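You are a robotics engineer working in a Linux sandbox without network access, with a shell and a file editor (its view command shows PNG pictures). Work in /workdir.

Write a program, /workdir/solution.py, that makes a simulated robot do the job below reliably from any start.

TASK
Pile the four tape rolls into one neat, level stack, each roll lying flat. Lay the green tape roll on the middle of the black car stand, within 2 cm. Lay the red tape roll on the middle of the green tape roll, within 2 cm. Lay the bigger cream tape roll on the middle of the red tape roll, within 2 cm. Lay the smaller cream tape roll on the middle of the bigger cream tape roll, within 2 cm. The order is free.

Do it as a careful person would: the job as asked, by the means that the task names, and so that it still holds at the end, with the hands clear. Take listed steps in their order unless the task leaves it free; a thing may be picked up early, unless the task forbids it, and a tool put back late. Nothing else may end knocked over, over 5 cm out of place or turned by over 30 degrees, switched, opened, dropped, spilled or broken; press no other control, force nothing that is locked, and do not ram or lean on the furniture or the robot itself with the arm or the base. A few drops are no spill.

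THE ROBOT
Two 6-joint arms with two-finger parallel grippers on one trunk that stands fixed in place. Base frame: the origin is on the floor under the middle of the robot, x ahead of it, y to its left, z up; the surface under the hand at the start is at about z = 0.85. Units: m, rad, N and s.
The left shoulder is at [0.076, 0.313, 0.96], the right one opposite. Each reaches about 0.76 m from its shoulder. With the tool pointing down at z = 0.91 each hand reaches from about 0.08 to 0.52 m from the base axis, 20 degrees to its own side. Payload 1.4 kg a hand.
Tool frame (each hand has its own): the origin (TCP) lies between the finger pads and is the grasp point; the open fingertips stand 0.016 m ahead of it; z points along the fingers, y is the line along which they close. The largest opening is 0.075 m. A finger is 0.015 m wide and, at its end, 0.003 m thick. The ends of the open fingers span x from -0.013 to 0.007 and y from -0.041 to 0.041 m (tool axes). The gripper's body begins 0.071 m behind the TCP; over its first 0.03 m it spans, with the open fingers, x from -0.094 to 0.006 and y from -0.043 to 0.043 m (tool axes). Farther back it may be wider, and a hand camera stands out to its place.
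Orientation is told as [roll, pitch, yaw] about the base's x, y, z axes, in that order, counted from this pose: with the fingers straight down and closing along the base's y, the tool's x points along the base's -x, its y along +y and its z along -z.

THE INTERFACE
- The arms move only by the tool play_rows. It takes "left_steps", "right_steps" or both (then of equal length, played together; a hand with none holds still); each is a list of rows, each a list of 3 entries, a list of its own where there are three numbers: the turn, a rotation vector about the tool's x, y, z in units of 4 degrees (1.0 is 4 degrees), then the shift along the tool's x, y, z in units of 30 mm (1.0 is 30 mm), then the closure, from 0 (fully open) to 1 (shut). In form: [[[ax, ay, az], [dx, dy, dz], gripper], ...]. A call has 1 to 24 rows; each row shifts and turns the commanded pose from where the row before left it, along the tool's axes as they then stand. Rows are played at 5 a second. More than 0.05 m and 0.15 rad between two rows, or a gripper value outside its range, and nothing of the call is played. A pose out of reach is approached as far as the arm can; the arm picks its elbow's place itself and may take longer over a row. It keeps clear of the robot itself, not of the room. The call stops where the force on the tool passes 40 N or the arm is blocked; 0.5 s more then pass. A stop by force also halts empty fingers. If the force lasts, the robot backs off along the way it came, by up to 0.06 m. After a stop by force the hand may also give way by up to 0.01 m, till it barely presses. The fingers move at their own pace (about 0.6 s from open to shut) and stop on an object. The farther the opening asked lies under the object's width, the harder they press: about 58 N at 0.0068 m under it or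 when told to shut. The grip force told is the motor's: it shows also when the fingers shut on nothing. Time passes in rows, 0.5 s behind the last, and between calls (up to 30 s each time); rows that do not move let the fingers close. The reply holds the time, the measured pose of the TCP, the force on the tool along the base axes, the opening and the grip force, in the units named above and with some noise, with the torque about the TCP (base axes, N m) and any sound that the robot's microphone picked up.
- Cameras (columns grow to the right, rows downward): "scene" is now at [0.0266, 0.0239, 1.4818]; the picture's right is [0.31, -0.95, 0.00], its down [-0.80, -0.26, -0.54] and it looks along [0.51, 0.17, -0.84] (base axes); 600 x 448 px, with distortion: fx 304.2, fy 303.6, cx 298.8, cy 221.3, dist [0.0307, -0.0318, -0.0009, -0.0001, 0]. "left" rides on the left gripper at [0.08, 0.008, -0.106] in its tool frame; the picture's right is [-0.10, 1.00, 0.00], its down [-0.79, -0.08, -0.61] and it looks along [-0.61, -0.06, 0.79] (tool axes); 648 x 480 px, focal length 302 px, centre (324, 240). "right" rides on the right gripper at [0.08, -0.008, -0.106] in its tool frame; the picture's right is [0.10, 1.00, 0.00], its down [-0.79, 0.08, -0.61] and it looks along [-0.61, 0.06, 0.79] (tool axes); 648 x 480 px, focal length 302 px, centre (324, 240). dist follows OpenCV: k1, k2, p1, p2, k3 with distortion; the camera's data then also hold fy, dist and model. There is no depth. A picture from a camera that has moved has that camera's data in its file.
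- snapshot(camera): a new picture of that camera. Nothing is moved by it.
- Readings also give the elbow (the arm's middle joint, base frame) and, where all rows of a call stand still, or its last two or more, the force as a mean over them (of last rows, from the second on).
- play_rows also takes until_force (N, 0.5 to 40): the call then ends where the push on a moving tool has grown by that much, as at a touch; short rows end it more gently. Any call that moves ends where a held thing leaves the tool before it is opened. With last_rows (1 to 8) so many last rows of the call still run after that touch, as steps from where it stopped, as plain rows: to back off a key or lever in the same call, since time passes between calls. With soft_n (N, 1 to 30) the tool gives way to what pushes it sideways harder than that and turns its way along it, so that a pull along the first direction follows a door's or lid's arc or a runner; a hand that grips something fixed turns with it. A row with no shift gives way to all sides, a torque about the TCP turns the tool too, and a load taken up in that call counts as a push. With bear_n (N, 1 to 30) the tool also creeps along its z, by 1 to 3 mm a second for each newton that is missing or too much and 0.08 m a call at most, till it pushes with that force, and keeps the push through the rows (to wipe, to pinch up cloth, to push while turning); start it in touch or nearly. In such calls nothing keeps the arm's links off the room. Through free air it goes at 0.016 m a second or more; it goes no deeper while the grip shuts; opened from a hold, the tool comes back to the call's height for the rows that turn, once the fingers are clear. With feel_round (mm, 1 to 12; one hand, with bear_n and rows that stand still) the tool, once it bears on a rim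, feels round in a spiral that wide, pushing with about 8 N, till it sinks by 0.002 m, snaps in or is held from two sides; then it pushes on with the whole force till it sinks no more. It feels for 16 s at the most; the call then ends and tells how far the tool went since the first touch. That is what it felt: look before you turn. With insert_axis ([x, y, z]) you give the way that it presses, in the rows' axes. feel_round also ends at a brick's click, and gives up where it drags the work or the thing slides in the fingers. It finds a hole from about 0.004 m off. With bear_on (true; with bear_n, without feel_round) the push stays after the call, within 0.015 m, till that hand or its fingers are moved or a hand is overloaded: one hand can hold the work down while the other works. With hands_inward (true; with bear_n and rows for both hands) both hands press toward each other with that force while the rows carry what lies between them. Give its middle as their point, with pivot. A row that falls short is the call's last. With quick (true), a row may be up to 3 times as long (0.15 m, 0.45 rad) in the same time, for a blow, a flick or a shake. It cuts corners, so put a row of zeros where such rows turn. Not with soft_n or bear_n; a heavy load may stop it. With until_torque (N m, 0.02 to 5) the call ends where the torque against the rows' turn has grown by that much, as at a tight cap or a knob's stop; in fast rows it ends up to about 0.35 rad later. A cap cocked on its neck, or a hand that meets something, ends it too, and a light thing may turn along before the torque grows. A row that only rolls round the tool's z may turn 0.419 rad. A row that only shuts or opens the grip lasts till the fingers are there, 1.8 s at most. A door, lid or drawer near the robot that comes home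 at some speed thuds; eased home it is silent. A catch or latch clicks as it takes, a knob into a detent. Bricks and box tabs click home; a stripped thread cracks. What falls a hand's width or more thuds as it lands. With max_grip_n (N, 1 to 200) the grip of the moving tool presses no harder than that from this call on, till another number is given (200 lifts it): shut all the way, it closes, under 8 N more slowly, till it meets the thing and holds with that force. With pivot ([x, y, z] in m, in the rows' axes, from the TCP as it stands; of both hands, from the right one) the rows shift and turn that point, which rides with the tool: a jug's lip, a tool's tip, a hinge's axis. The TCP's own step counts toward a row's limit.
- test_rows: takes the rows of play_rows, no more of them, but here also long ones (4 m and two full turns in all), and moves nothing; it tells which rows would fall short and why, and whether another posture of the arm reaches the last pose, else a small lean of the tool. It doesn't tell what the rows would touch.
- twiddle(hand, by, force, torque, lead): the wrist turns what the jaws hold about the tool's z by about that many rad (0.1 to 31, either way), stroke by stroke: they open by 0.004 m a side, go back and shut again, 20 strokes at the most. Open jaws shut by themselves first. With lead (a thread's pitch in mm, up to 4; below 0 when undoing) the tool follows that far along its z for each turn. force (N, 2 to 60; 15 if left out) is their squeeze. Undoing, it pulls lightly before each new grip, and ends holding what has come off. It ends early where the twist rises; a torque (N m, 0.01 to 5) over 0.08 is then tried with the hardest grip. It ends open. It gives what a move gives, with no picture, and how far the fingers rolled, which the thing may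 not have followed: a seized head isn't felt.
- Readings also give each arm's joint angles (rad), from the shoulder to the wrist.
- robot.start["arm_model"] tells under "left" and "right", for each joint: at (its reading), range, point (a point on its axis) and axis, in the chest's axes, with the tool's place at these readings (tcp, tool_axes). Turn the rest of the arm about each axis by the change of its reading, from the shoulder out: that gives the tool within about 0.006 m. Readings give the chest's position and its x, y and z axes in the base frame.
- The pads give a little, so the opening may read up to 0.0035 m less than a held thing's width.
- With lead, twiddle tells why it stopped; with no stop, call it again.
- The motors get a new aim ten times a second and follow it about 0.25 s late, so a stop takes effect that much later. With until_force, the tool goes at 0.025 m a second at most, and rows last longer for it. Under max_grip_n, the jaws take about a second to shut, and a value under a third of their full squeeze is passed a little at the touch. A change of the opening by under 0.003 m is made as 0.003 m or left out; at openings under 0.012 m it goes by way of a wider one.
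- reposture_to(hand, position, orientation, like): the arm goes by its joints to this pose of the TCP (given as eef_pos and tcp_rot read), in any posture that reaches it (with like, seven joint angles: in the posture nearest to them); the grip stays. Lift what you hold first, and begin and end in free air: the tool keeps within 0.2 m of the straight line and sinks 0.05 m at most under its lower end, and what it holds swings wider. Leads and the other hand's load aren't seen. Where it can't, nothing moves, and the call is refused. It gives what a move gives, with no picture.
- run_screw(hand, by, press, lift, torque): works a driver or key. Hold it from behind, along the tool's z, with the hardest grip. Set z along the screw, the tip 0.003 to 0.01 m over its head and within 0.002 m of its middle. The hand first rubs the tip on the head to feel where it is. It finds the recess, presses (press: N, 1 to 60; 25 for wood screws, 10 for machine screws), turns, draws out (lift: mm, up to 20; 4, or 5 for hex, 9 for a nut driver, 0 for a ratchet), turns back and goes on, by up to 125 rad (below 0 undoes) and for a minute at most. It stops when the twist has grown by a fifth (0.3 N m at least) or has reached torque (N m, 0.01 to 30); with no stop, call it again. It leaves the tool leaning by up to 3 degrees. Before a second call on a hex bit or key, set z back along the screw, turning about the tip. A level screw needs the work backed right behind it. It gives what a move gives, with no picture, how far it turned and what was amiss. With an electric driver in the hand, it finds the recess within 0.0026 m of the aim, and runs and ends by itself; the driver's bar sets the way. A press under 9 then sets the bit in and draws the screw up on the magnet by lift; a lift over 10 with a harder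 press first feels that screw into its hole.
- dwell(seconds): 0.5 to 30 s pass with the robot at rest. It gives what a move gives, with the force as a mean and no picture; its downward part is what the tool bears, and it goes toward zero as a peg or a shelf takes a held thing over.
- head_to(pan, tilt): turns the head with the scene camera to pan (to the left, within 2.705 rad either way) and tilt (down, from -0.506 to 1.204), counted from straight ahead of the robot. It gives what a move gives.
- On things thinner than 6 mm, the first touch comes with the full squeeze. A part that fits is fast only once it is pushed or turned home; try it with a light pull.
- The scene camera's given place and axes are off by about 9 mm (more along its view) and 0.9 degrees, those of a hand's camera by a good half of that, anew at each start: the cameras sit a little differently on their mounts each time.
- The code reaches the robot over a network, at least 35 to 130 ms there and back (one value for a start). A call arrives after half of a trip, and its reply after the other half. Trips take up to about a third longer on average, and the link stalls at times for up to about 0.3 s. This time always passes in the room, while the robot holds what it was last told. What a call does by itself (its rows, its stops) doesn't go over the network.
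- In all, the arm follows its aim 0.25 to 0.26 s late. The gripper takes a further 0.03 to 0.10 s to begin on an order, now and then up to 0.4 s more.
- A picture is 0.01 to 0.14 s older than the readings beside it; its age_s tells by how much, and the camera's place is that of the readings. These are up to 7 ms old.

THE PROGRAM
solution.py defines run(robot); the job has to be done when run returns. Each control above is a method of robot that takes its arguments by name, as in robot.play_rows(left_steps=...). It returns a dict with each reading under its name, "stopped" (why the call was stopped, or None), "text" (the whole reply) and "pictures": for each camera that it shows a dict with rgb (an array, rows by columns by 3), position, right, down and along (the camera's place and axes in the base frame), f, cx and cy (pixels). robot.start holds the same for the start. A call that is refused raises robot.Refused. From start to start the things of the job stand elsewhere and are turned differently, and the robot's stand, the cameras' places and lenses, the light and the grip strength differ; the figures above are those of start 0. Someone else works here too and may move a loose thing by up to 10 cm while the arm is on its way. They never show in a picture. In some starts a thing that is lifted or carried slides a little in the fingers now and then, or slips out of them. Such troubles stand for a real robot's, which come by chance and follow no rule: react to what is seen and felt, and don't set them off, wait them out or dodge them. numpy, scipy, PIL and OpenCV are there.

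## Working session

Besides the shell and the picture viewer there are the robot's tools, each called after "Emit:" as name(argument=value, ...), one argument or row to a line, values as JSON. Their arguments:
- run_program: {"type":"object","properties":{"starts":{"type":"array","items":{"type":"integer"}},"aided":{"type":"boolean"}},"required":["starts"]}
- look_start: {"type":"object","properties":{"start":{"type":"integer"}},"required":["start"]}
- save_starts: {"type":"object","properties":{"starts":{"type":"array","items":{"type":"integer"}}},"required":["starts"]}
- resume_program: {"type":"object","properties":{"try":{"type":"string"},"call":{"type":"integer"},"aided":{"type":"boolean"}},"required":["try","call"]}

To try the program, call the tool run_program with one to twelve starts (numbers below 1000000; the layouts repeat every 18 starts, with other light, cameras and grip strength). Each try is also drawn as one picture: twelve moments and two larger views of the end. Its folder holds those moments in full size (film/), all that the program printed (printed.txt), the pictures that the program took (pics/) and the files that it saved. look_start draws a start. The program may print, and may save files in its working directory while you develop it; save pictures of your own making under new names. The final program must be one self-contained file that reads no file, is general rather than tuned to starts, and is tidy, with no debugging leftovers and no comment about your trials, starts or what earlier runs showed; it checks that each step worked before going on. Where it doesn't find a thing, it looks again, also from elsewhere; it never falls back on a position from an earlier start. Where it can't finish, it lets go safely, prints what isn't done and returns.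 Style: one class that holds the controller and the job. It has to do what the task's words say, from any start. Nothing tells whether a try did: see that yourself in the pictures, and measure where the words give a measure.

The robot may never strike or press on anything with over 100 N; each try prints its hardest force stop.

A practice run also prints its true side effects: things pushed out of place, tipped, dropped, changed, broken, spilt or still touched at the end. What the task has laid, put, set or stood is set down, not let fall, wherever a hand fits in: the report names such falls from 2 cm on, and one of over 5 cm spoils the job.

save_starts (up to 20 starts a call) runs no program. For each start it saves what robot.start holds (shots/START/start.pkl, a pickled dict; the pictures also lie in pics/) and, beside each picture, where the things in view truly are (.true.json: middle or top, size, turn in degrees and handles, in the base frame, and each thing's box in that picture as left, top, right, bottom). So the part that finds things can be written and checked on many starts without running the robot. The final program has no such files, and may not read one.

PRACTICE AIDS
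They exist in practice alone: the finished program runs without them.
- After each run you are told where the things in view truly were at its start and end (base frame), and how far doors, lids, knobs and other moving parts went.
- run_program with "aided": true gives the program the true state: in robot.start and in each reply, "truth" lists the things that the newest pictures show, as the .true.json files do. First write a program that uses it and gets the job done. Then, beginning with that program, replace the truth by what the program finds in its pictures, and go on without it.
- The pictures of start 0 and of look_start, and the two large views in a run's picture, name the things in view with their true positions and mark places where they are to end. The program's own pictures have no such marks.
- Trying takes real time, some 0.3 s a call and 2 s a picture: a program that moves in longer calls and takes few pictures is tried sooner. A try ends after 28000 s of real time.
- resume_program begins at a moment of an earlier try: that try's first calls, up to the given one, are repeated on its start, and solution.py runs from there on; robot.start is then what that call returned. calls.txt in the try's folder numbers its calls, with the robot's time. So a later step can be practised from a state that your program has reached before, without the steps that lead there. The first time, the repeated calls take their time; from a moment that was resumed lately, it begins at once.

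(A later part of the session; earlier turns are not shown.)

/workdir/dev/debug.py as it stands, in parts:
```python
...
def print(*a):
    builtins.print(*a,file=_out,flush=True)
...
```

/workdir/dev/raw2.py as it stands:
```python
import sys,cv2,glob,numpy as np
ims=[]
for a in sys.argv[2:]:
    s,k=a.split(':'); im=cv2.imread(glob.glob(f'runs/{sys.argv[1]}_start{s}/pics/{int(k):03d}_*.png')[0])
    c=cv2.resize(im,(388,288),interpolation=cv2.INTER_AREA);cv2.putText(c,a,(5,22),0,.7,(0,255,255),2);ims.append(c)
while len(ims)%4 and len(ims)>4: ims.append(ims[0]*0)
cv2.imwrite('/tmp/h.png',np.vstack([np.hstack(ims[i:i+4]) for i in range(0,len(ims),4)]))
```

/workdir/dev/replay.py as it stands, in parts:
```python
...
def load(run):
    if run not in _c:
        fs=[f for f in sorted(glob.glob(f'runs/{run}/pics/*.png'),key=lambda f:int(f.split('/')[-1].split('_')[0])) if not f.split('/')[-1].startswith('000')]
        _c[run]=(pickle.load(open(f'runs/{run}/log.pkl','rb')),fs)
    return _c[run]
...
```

View /tmp/h.png

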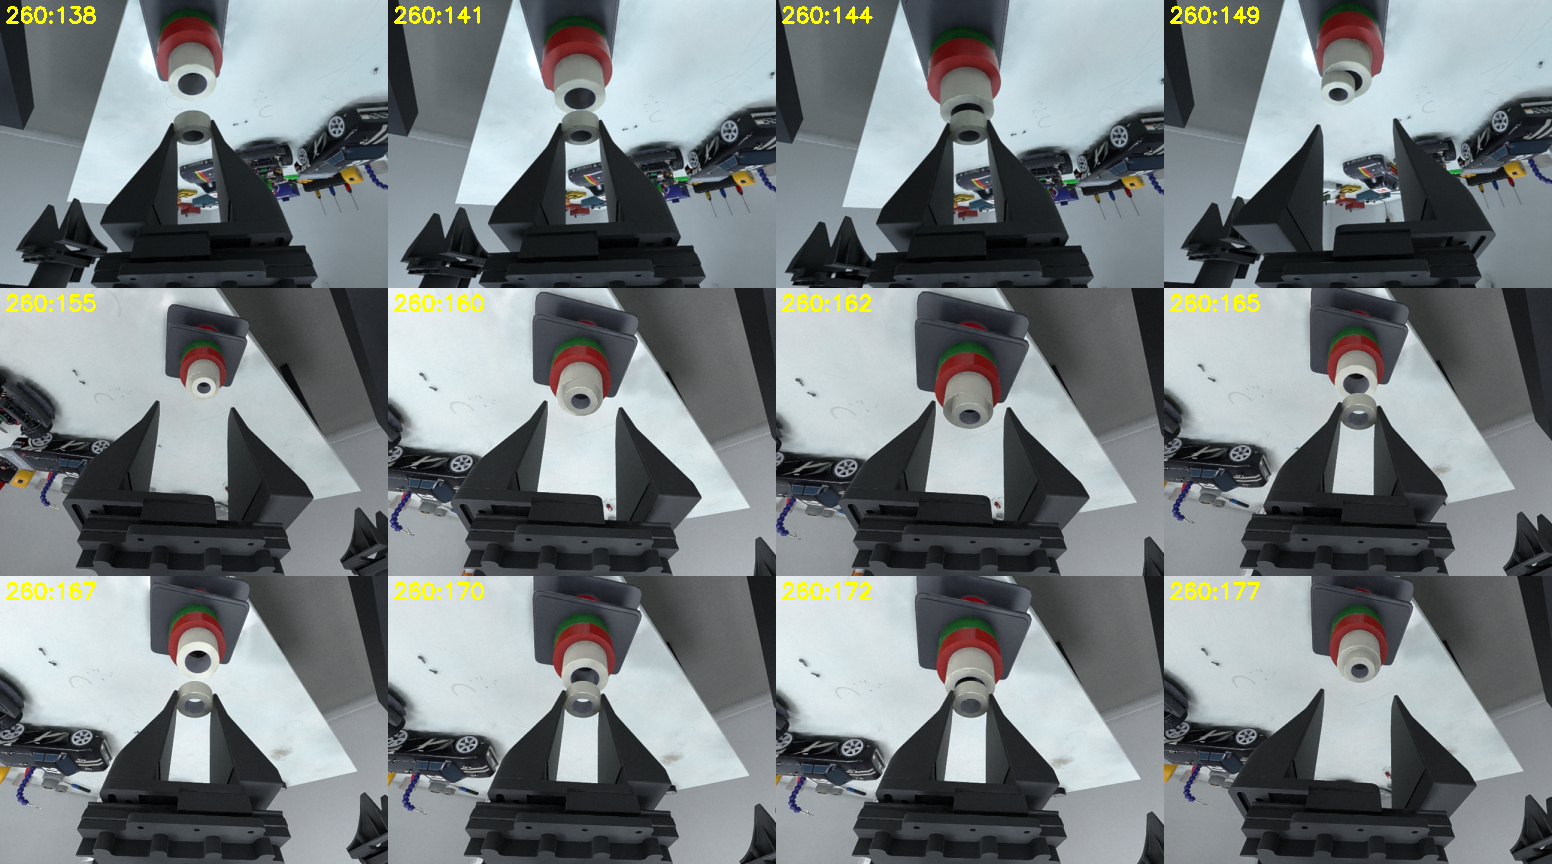

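```bash
cd /workdir && python - <<'E'
import cv2,numpy as np,json
ims=[]
for k,cam,box in [(144,'left',(220,0,440,280)),(149,'left',(200,0,420,280)),(152,'scene',None),(155,'right',(230,0,450,280)),(160,'right',(220,0,440,280)),(177,'right',(220,0,440,280))]:
    im=cv2.imread(f'runs/031_start260/pics/{k:03d}_{cam}.png')
    if box is None: box=(285,215,351,299)
    c=im[box[1]:box[3],box[0]:box[2]]
    c=cv2.resize(c,(440,560),interpolation=cv2.INTER_CUBIC); cv2.putText(c,str(k),(5,22),0,.7,(0,255,255),2); ims.append(c)
    j=json.load(open(f'runs/031_start260/pics/{k:03d}_{cam}.json')); print(k,{a:j[a] for a in j if a in('position','along','age_s')})
cv2.imwrite('/tmp/h.png',np.vstack([np.hstack(ims[:3]),np.hstack(ims[3:])]))
E
grep -n "def " solution.py
```

```text
144 {'position': [0.2744, 0.0459, 1.0601], 'along': [0.5238, -0.7104, -0.47], 'age_s': 0.04}
149 {'position': [0.2727, 0.0455, 1.0905], 'along': [0.5274, -0.7177, -0.4546], 'age_s': 0.033}
152 {'position': [0.0362, 0.0, 1.4885], 'along': [0.6072, 0.0005, -0.7945], 'age_s': 0.036}
155 {'position': [0.2377, -0.1533, 1.1479], 'along': [0.5521, 0.5588, -0.6188], 'age_s': 0.045}
160 {'position': [0.2602, -0.1287, 1.093], 'along': [0.509, 0.5729, -0.6424], 'age_s': 0.042}
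177 {'position': [0.2587, -0.133, 1.1088], 'along': [0.5463, 0.6015, -0.5829], 'age_s': 0.049}
78:def turn(vector):
82:def turn_vector(matrix):
86:def squared_up(matrix):
91:def camera_axes(picture):
95:def turn_between(a, b):
102:def unit(vector):
106:def ramp(value, low, high):
110:def grid(*axes):
114:def around(reach, step):
120:def tool_axes(heading, tilt):
127:def heading_of(axes):
131:def slant(thing):
136:def on_rim(thing):
140:def top_of(thing):
147:def apart(a, b):
158:    def __init__(self, robot):
176:    def new_hand(self, side):
185:    def read_pose(self, side):
189:    def pose(self, side):
194:    def gap(self, side):
197:    def play(self, side, aims):
218:    def reset_aim(self, side):
229:    def check_hold(self):
236:    def move(self, side, *poses, step=0.04):
258:    def nudge(self, side, position, axes, tolerance=0.0015, rounds=3):
272:    def joint_rates(self, side):
282:    def set_gap(self, side, gap):
287:    def travel(self, side, goal):
307:    def withdraw(self, side, height):
313:    def park(self, side):
324:    def top_near(self, position):
333:    def bearing(side, position):
337:    def posture(self, side, position, axes):
357:    def within_reach(self, side, position, axes, margin):
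375:    def hover(self, side, position, axes, height):
380:    def lookout(self, side, position, axes):
385:    def clearance(self, side, position, axes, things, gap=None, held=None):
417:    def opening(name):
421:    def grip_point(name, middle, axes):
428:    def pose_costs(self, side, name, middles, tilts=TILTS, axis=UP):
453:    def seat(self, name, support):
457:    def free_spots(self, name):
467:    def onward_costs(self, name, spots):
474:    def tilt_costs(tilts):
477:    def plan_pick(self, name, sides):
496:    def plan_place(self, side, name, aside):
508:    def support_of(self, name):
513:    def make_view(self, picture, side=None):
541:    def seat_camera(self, view):
550:    def project(view, points):
563:    def sample(image, pixels, outside=None):
570:    def on_hand(self, view, points):
573:    def measure_mount(self, view):
593:    def find_fingertip(view, pixel):
618:    def mask_gripper(self, view):
627:    def paint(mask, pixels, margin):
632:    def behind(self, view, things):
640:    def visible(self, view, points, pixels):
649:    def probe(self, view, key, points):
655:    def average(values, otherwise):
662:    def rings(view, middles, pose):
668:        def ring(size, height, angles):
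674:    def roll_scores(self, view, name, middles, pose, on_bench):
708:    def stand_scores(self, view, middles, pose, on_bench):
729:    def search(self, view, name, places, poses, on_bench):
748:    def least_score(view, name):
752:    def promising(self, view, name, places, pose):
767:    def plate_rim(plate, count):
779:    def outline(self, view, thing, fine=False):
794:    def roll_edges(name, eye):
815:    def stand_edges(self, eye, fine):
832:    def find_edges(self, view, pixels, normals, signs, reach):
847:    def fit(self, view, start, spread, tilt_spread, reaches=REACHES):
863:            def motion(direction):
887:    def tinted(view, thing):
893:    def look(self, camera):
897:    def look_from(self, side, spot):
903:    def matches(self, view, name, places, on_bench=False):
927:    def stacked_on(self, stand):
932:    def best(found):
935:    def find_near(self, view, name, middle, reach):
942:    def search_step(name):
945:    def find_anywhere(self, view, name, layers=0, others=()):
972:    def missing(self, seen):
978:    def survey(self):
1004:    def unstack(self):
1009:    def read_scene(self, view):
1033:    def note(self, thing):
1038:    def in_place(self, view, top):
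1046:    def find_bare_spots(self, view):
1052:    def search_with_hands(self, name):
1067:    def sight(self, view, name, reach=None, level=True):
1100:    def level_by(self, view, thing):
1109:    def learn_scene_shift(self, miss):
1117:    def sight_held(self, view):
1136:    def fit_held(self, view, start, spread, tilt_spread):
1150:    def pick(self, name):
1160:    def grasp(self, side, name, axes):
1166:        def goal(standoff):
1169:        def too_far():
1211:    def drag_nearer(self, side, name):
1218:    def tip_over(self, side, name, axes):
1230:    def stroke(self, side, name, choices):
1237:        def goal(axes, offset, rise=0.0):
1242:        def room(axes, offset, way):
1262:    def carrying_pose(self, middle, heading):
1269:    def place(self, aside=False):
1286:    def lay_on_stack(self, side, name, heading):
1289:        def goal(standoff):
1292:        def measure(reach=None):
1325:    def lower_to_touch(self, side, position, axes):
1336:    def ease_off(self, side, depth):
1342:    def let_go(self):
1350:    def check_laid(self, side, name):
1372:    def work_round(self):
1381:    def give_up(self):
1395:    def do_job(self):
1408:def run(robot):
```

View /tmp/h.png

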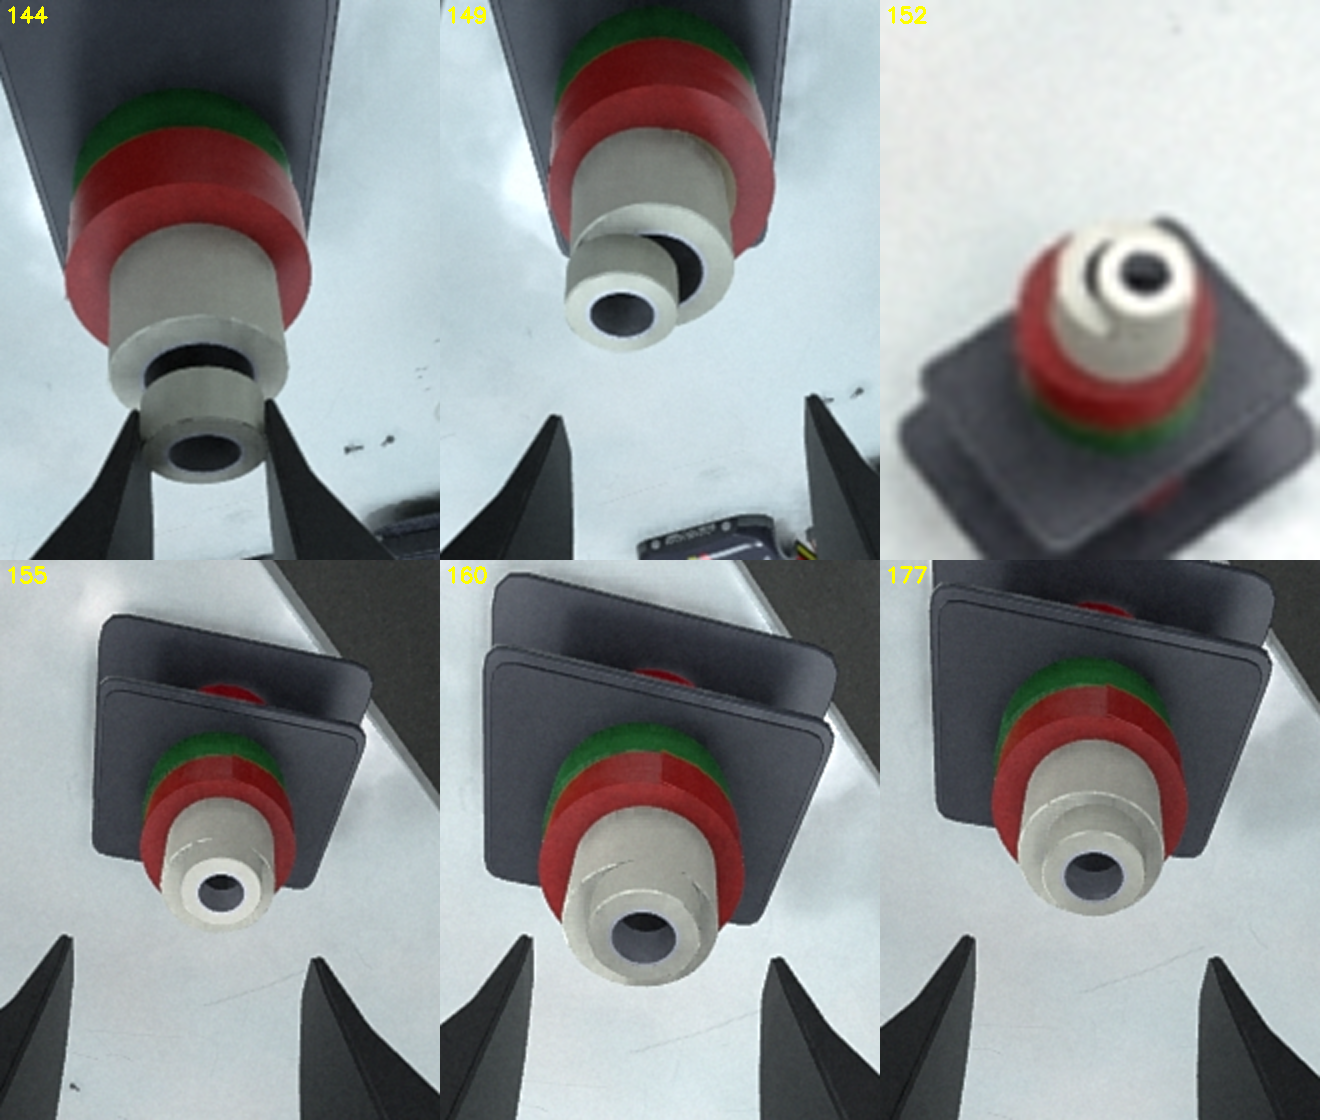

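```bash
cd /workdir && for s in 259 263 264 266 269 255; do echo $s: $(ls runs/031_start$s/pics | grep png | sed 's/.png//; s/_left/L/; s/_right/R/; s/_scene/S/' | tr '\n' ' '); done
```

```text
259: 000L 000R 000S 007S 011L 016L 019L 021L 025L 029L 034L 039L 043L 048L 055L 060S 064L 070L 073L 076L 079L 082L 087L 091L 095L 098L 103L 107S 111L 117L 121L 126L 130L 135L 137L 140L 144L 148L 151L 157L 161S 164R 170R 175S 178L 184L 188L 190L 193L 196L 199L 204L 206L 209L 213L 219L 222S
263: 000L 000R 000S 006S 010R 016R 019R 022R 026R 031R 036R 042R 046S 050L 052L 055L 060L 062L 066L 070L 074L 079L 085L 090S 095R 101R 103R 108R 113S 118R 124R 128R 133R 136R 141R 145R 149R 154R 157R 161R 165R 169R 174R 179R 183S 188R 193R 196R 198R 202R 205R 207R 212R 217R 220S
264: 000L 000R 000S 007S 011L 017L 020S 024L 027L 032L 036L 040L 045L 049L 054L 060L 065S 069L 075L 078L 082L 086L 091L 094L 099L 104S 108L 112L 117L 121L 125L 129L 132L 134L 140L 144S 147L 153L 157L 162L 166L 169L 173L 176L 178L 180L 186L 189S
266: 000L 000R 000S 007S 011L 013L 019L 023S 027L 033L 038L 041L 044L 048L 053L 059L 062S 066L 071L 073L 078L 081L 085L 089L 093L 098L 100L 106L 112S 116L 122L 125L 128L 133L 136L 140L 143L 148L 153L 157S 161R 164R 170R 174R 177R 189S 192R 198R 201R 204R 208R 210R 212R 216R 221R 226R 229S
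269: 000L 000R 000S 007S 011L 014L 017L 022L 024L 028L 031L 035L 040L 044L 050L 053S 057L 063L 067S 071L 077L 079L 083L 087L 090L 095L 099L 104L 110L 113S 117L 123L 126L 128L 132L 135L 140L 144L 150L 153S 157R 162R 167R 170R 174R 178R 181R 183R 189R 192S
255: 000L 000R 000S 007S 011L 013L 017L 020S 024L 027L 030L 032L 036L 038L 042L 045L 051L 055S 059L 065L 069L 073L 078L 082L 086L 090L 095L 099L 105L 109S 113L 119L 123L 128L 132L 137L 140L 144L 147L 151L 153L 156L 162L 165S 168R 173R 176R 180R 184R 187R 191R 194R 196R 200R 204S
```

```bash
cd /workdir && python dev/raw2.py 031 259:161 259:164 259:170 259:175 263:90 263:103 263:108 263:113 264:7 264:11 264:17 264:20 266:7 266:13 266:19 266:23 269:53 269:57 269:63 269:67 255:7 255:13 255:17 255:20
```

```text
(no output)
```

View /tmp/h.png

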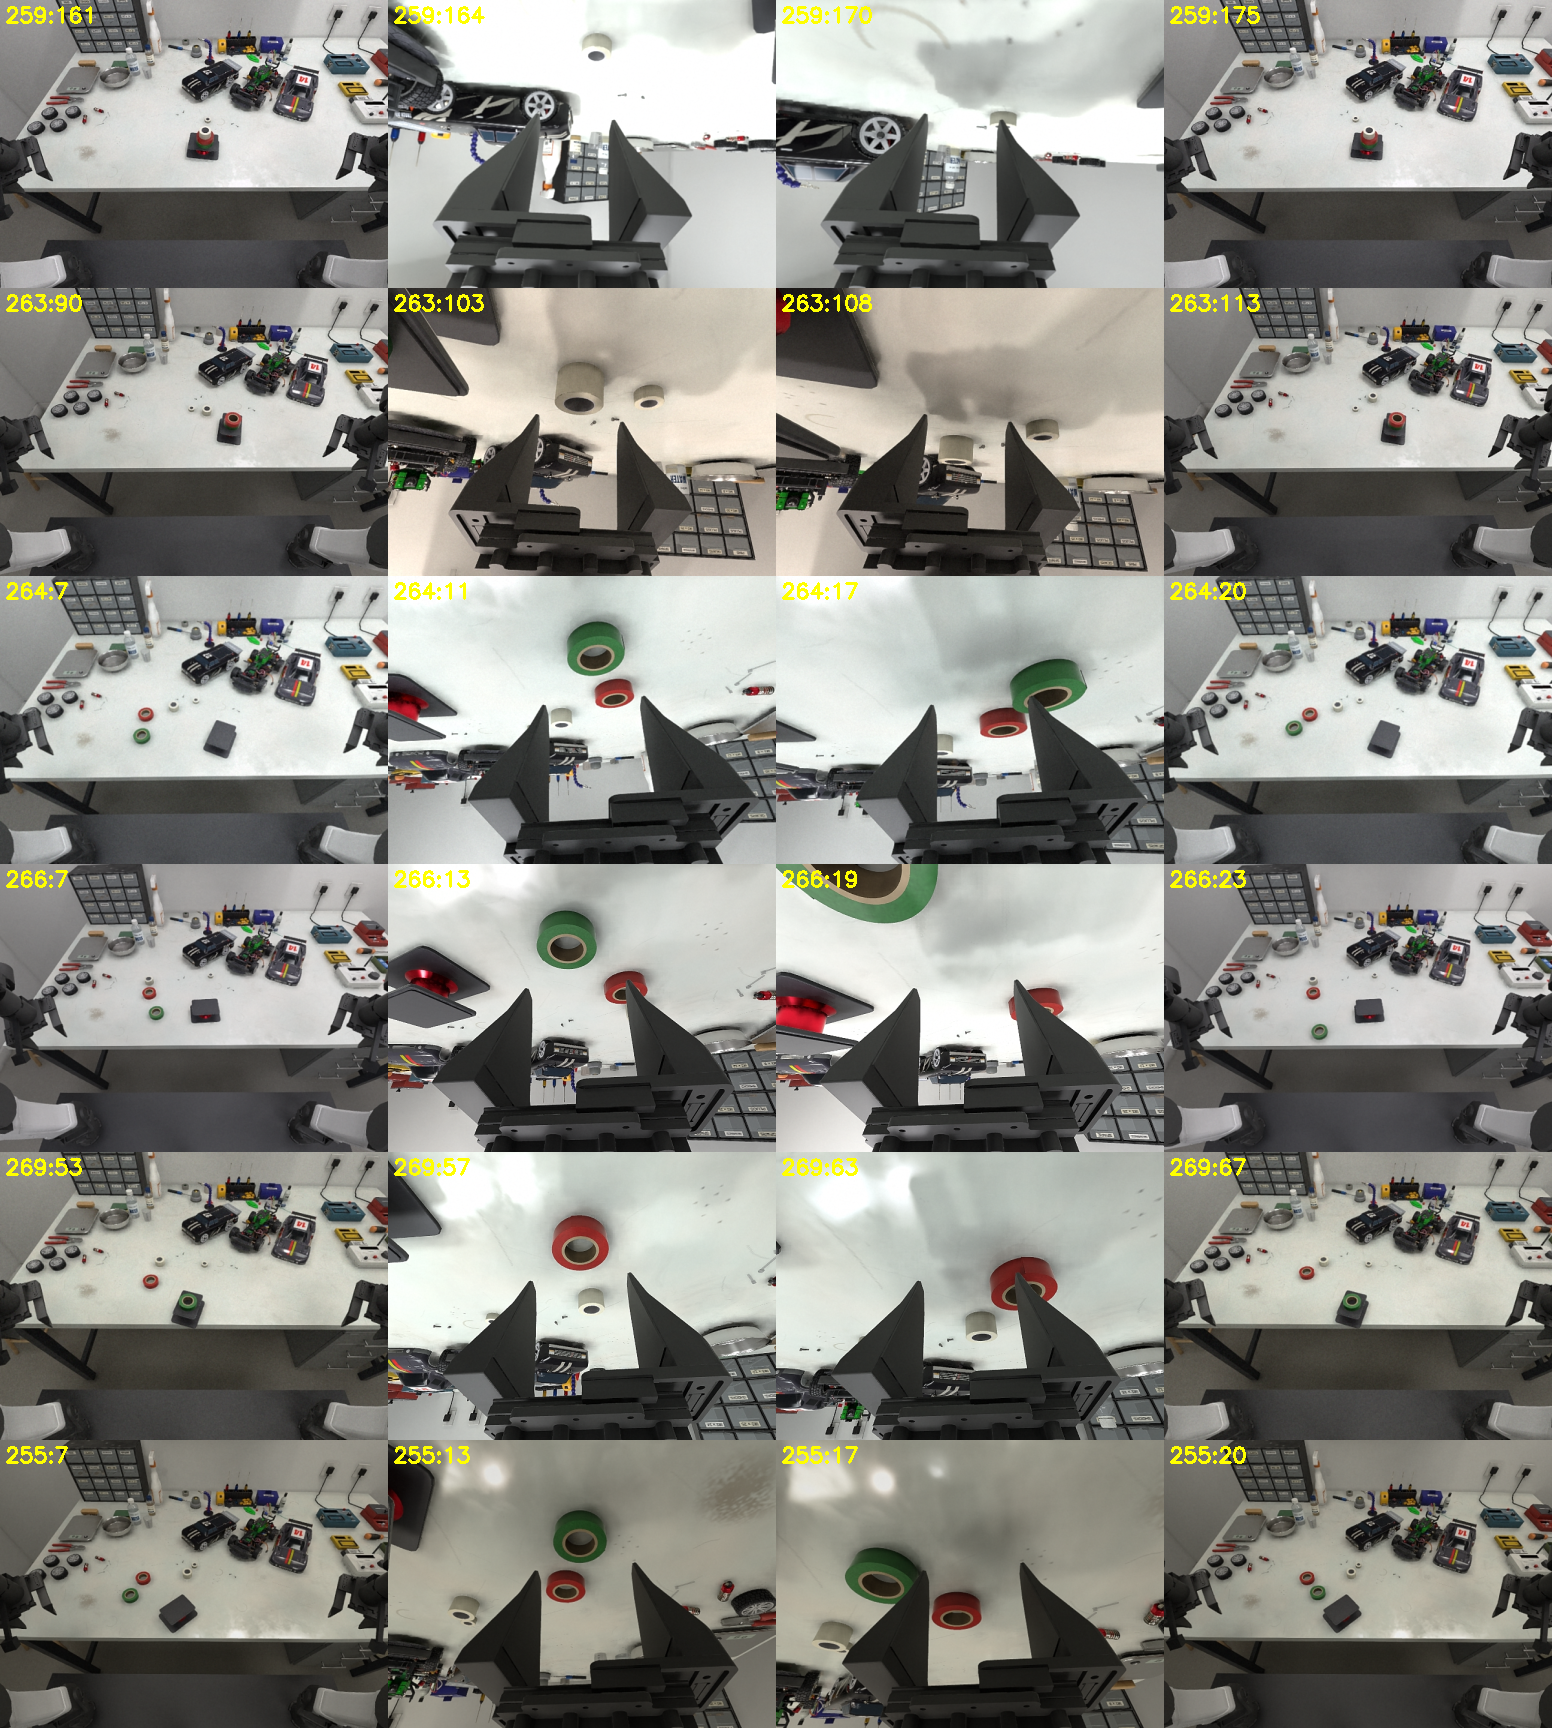

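```bash
cd /workdir && cmp solution.py runs/031_start260/solution.py && echo "same file as tested" && grep -n "^class \|^import \|^from " solution.py; grep -n -i "open(\|imread\|imwrite\|pickle\|truth\|debug\|trial\|start [0-9]" solution.py; python -m py_compile solution.py && echo ok
```

```text
same file as tested
6:import cv2
7:import numpy as np
8:from scipy.spatial.transform import Rotation
152:class TapeStacker:
ok
```

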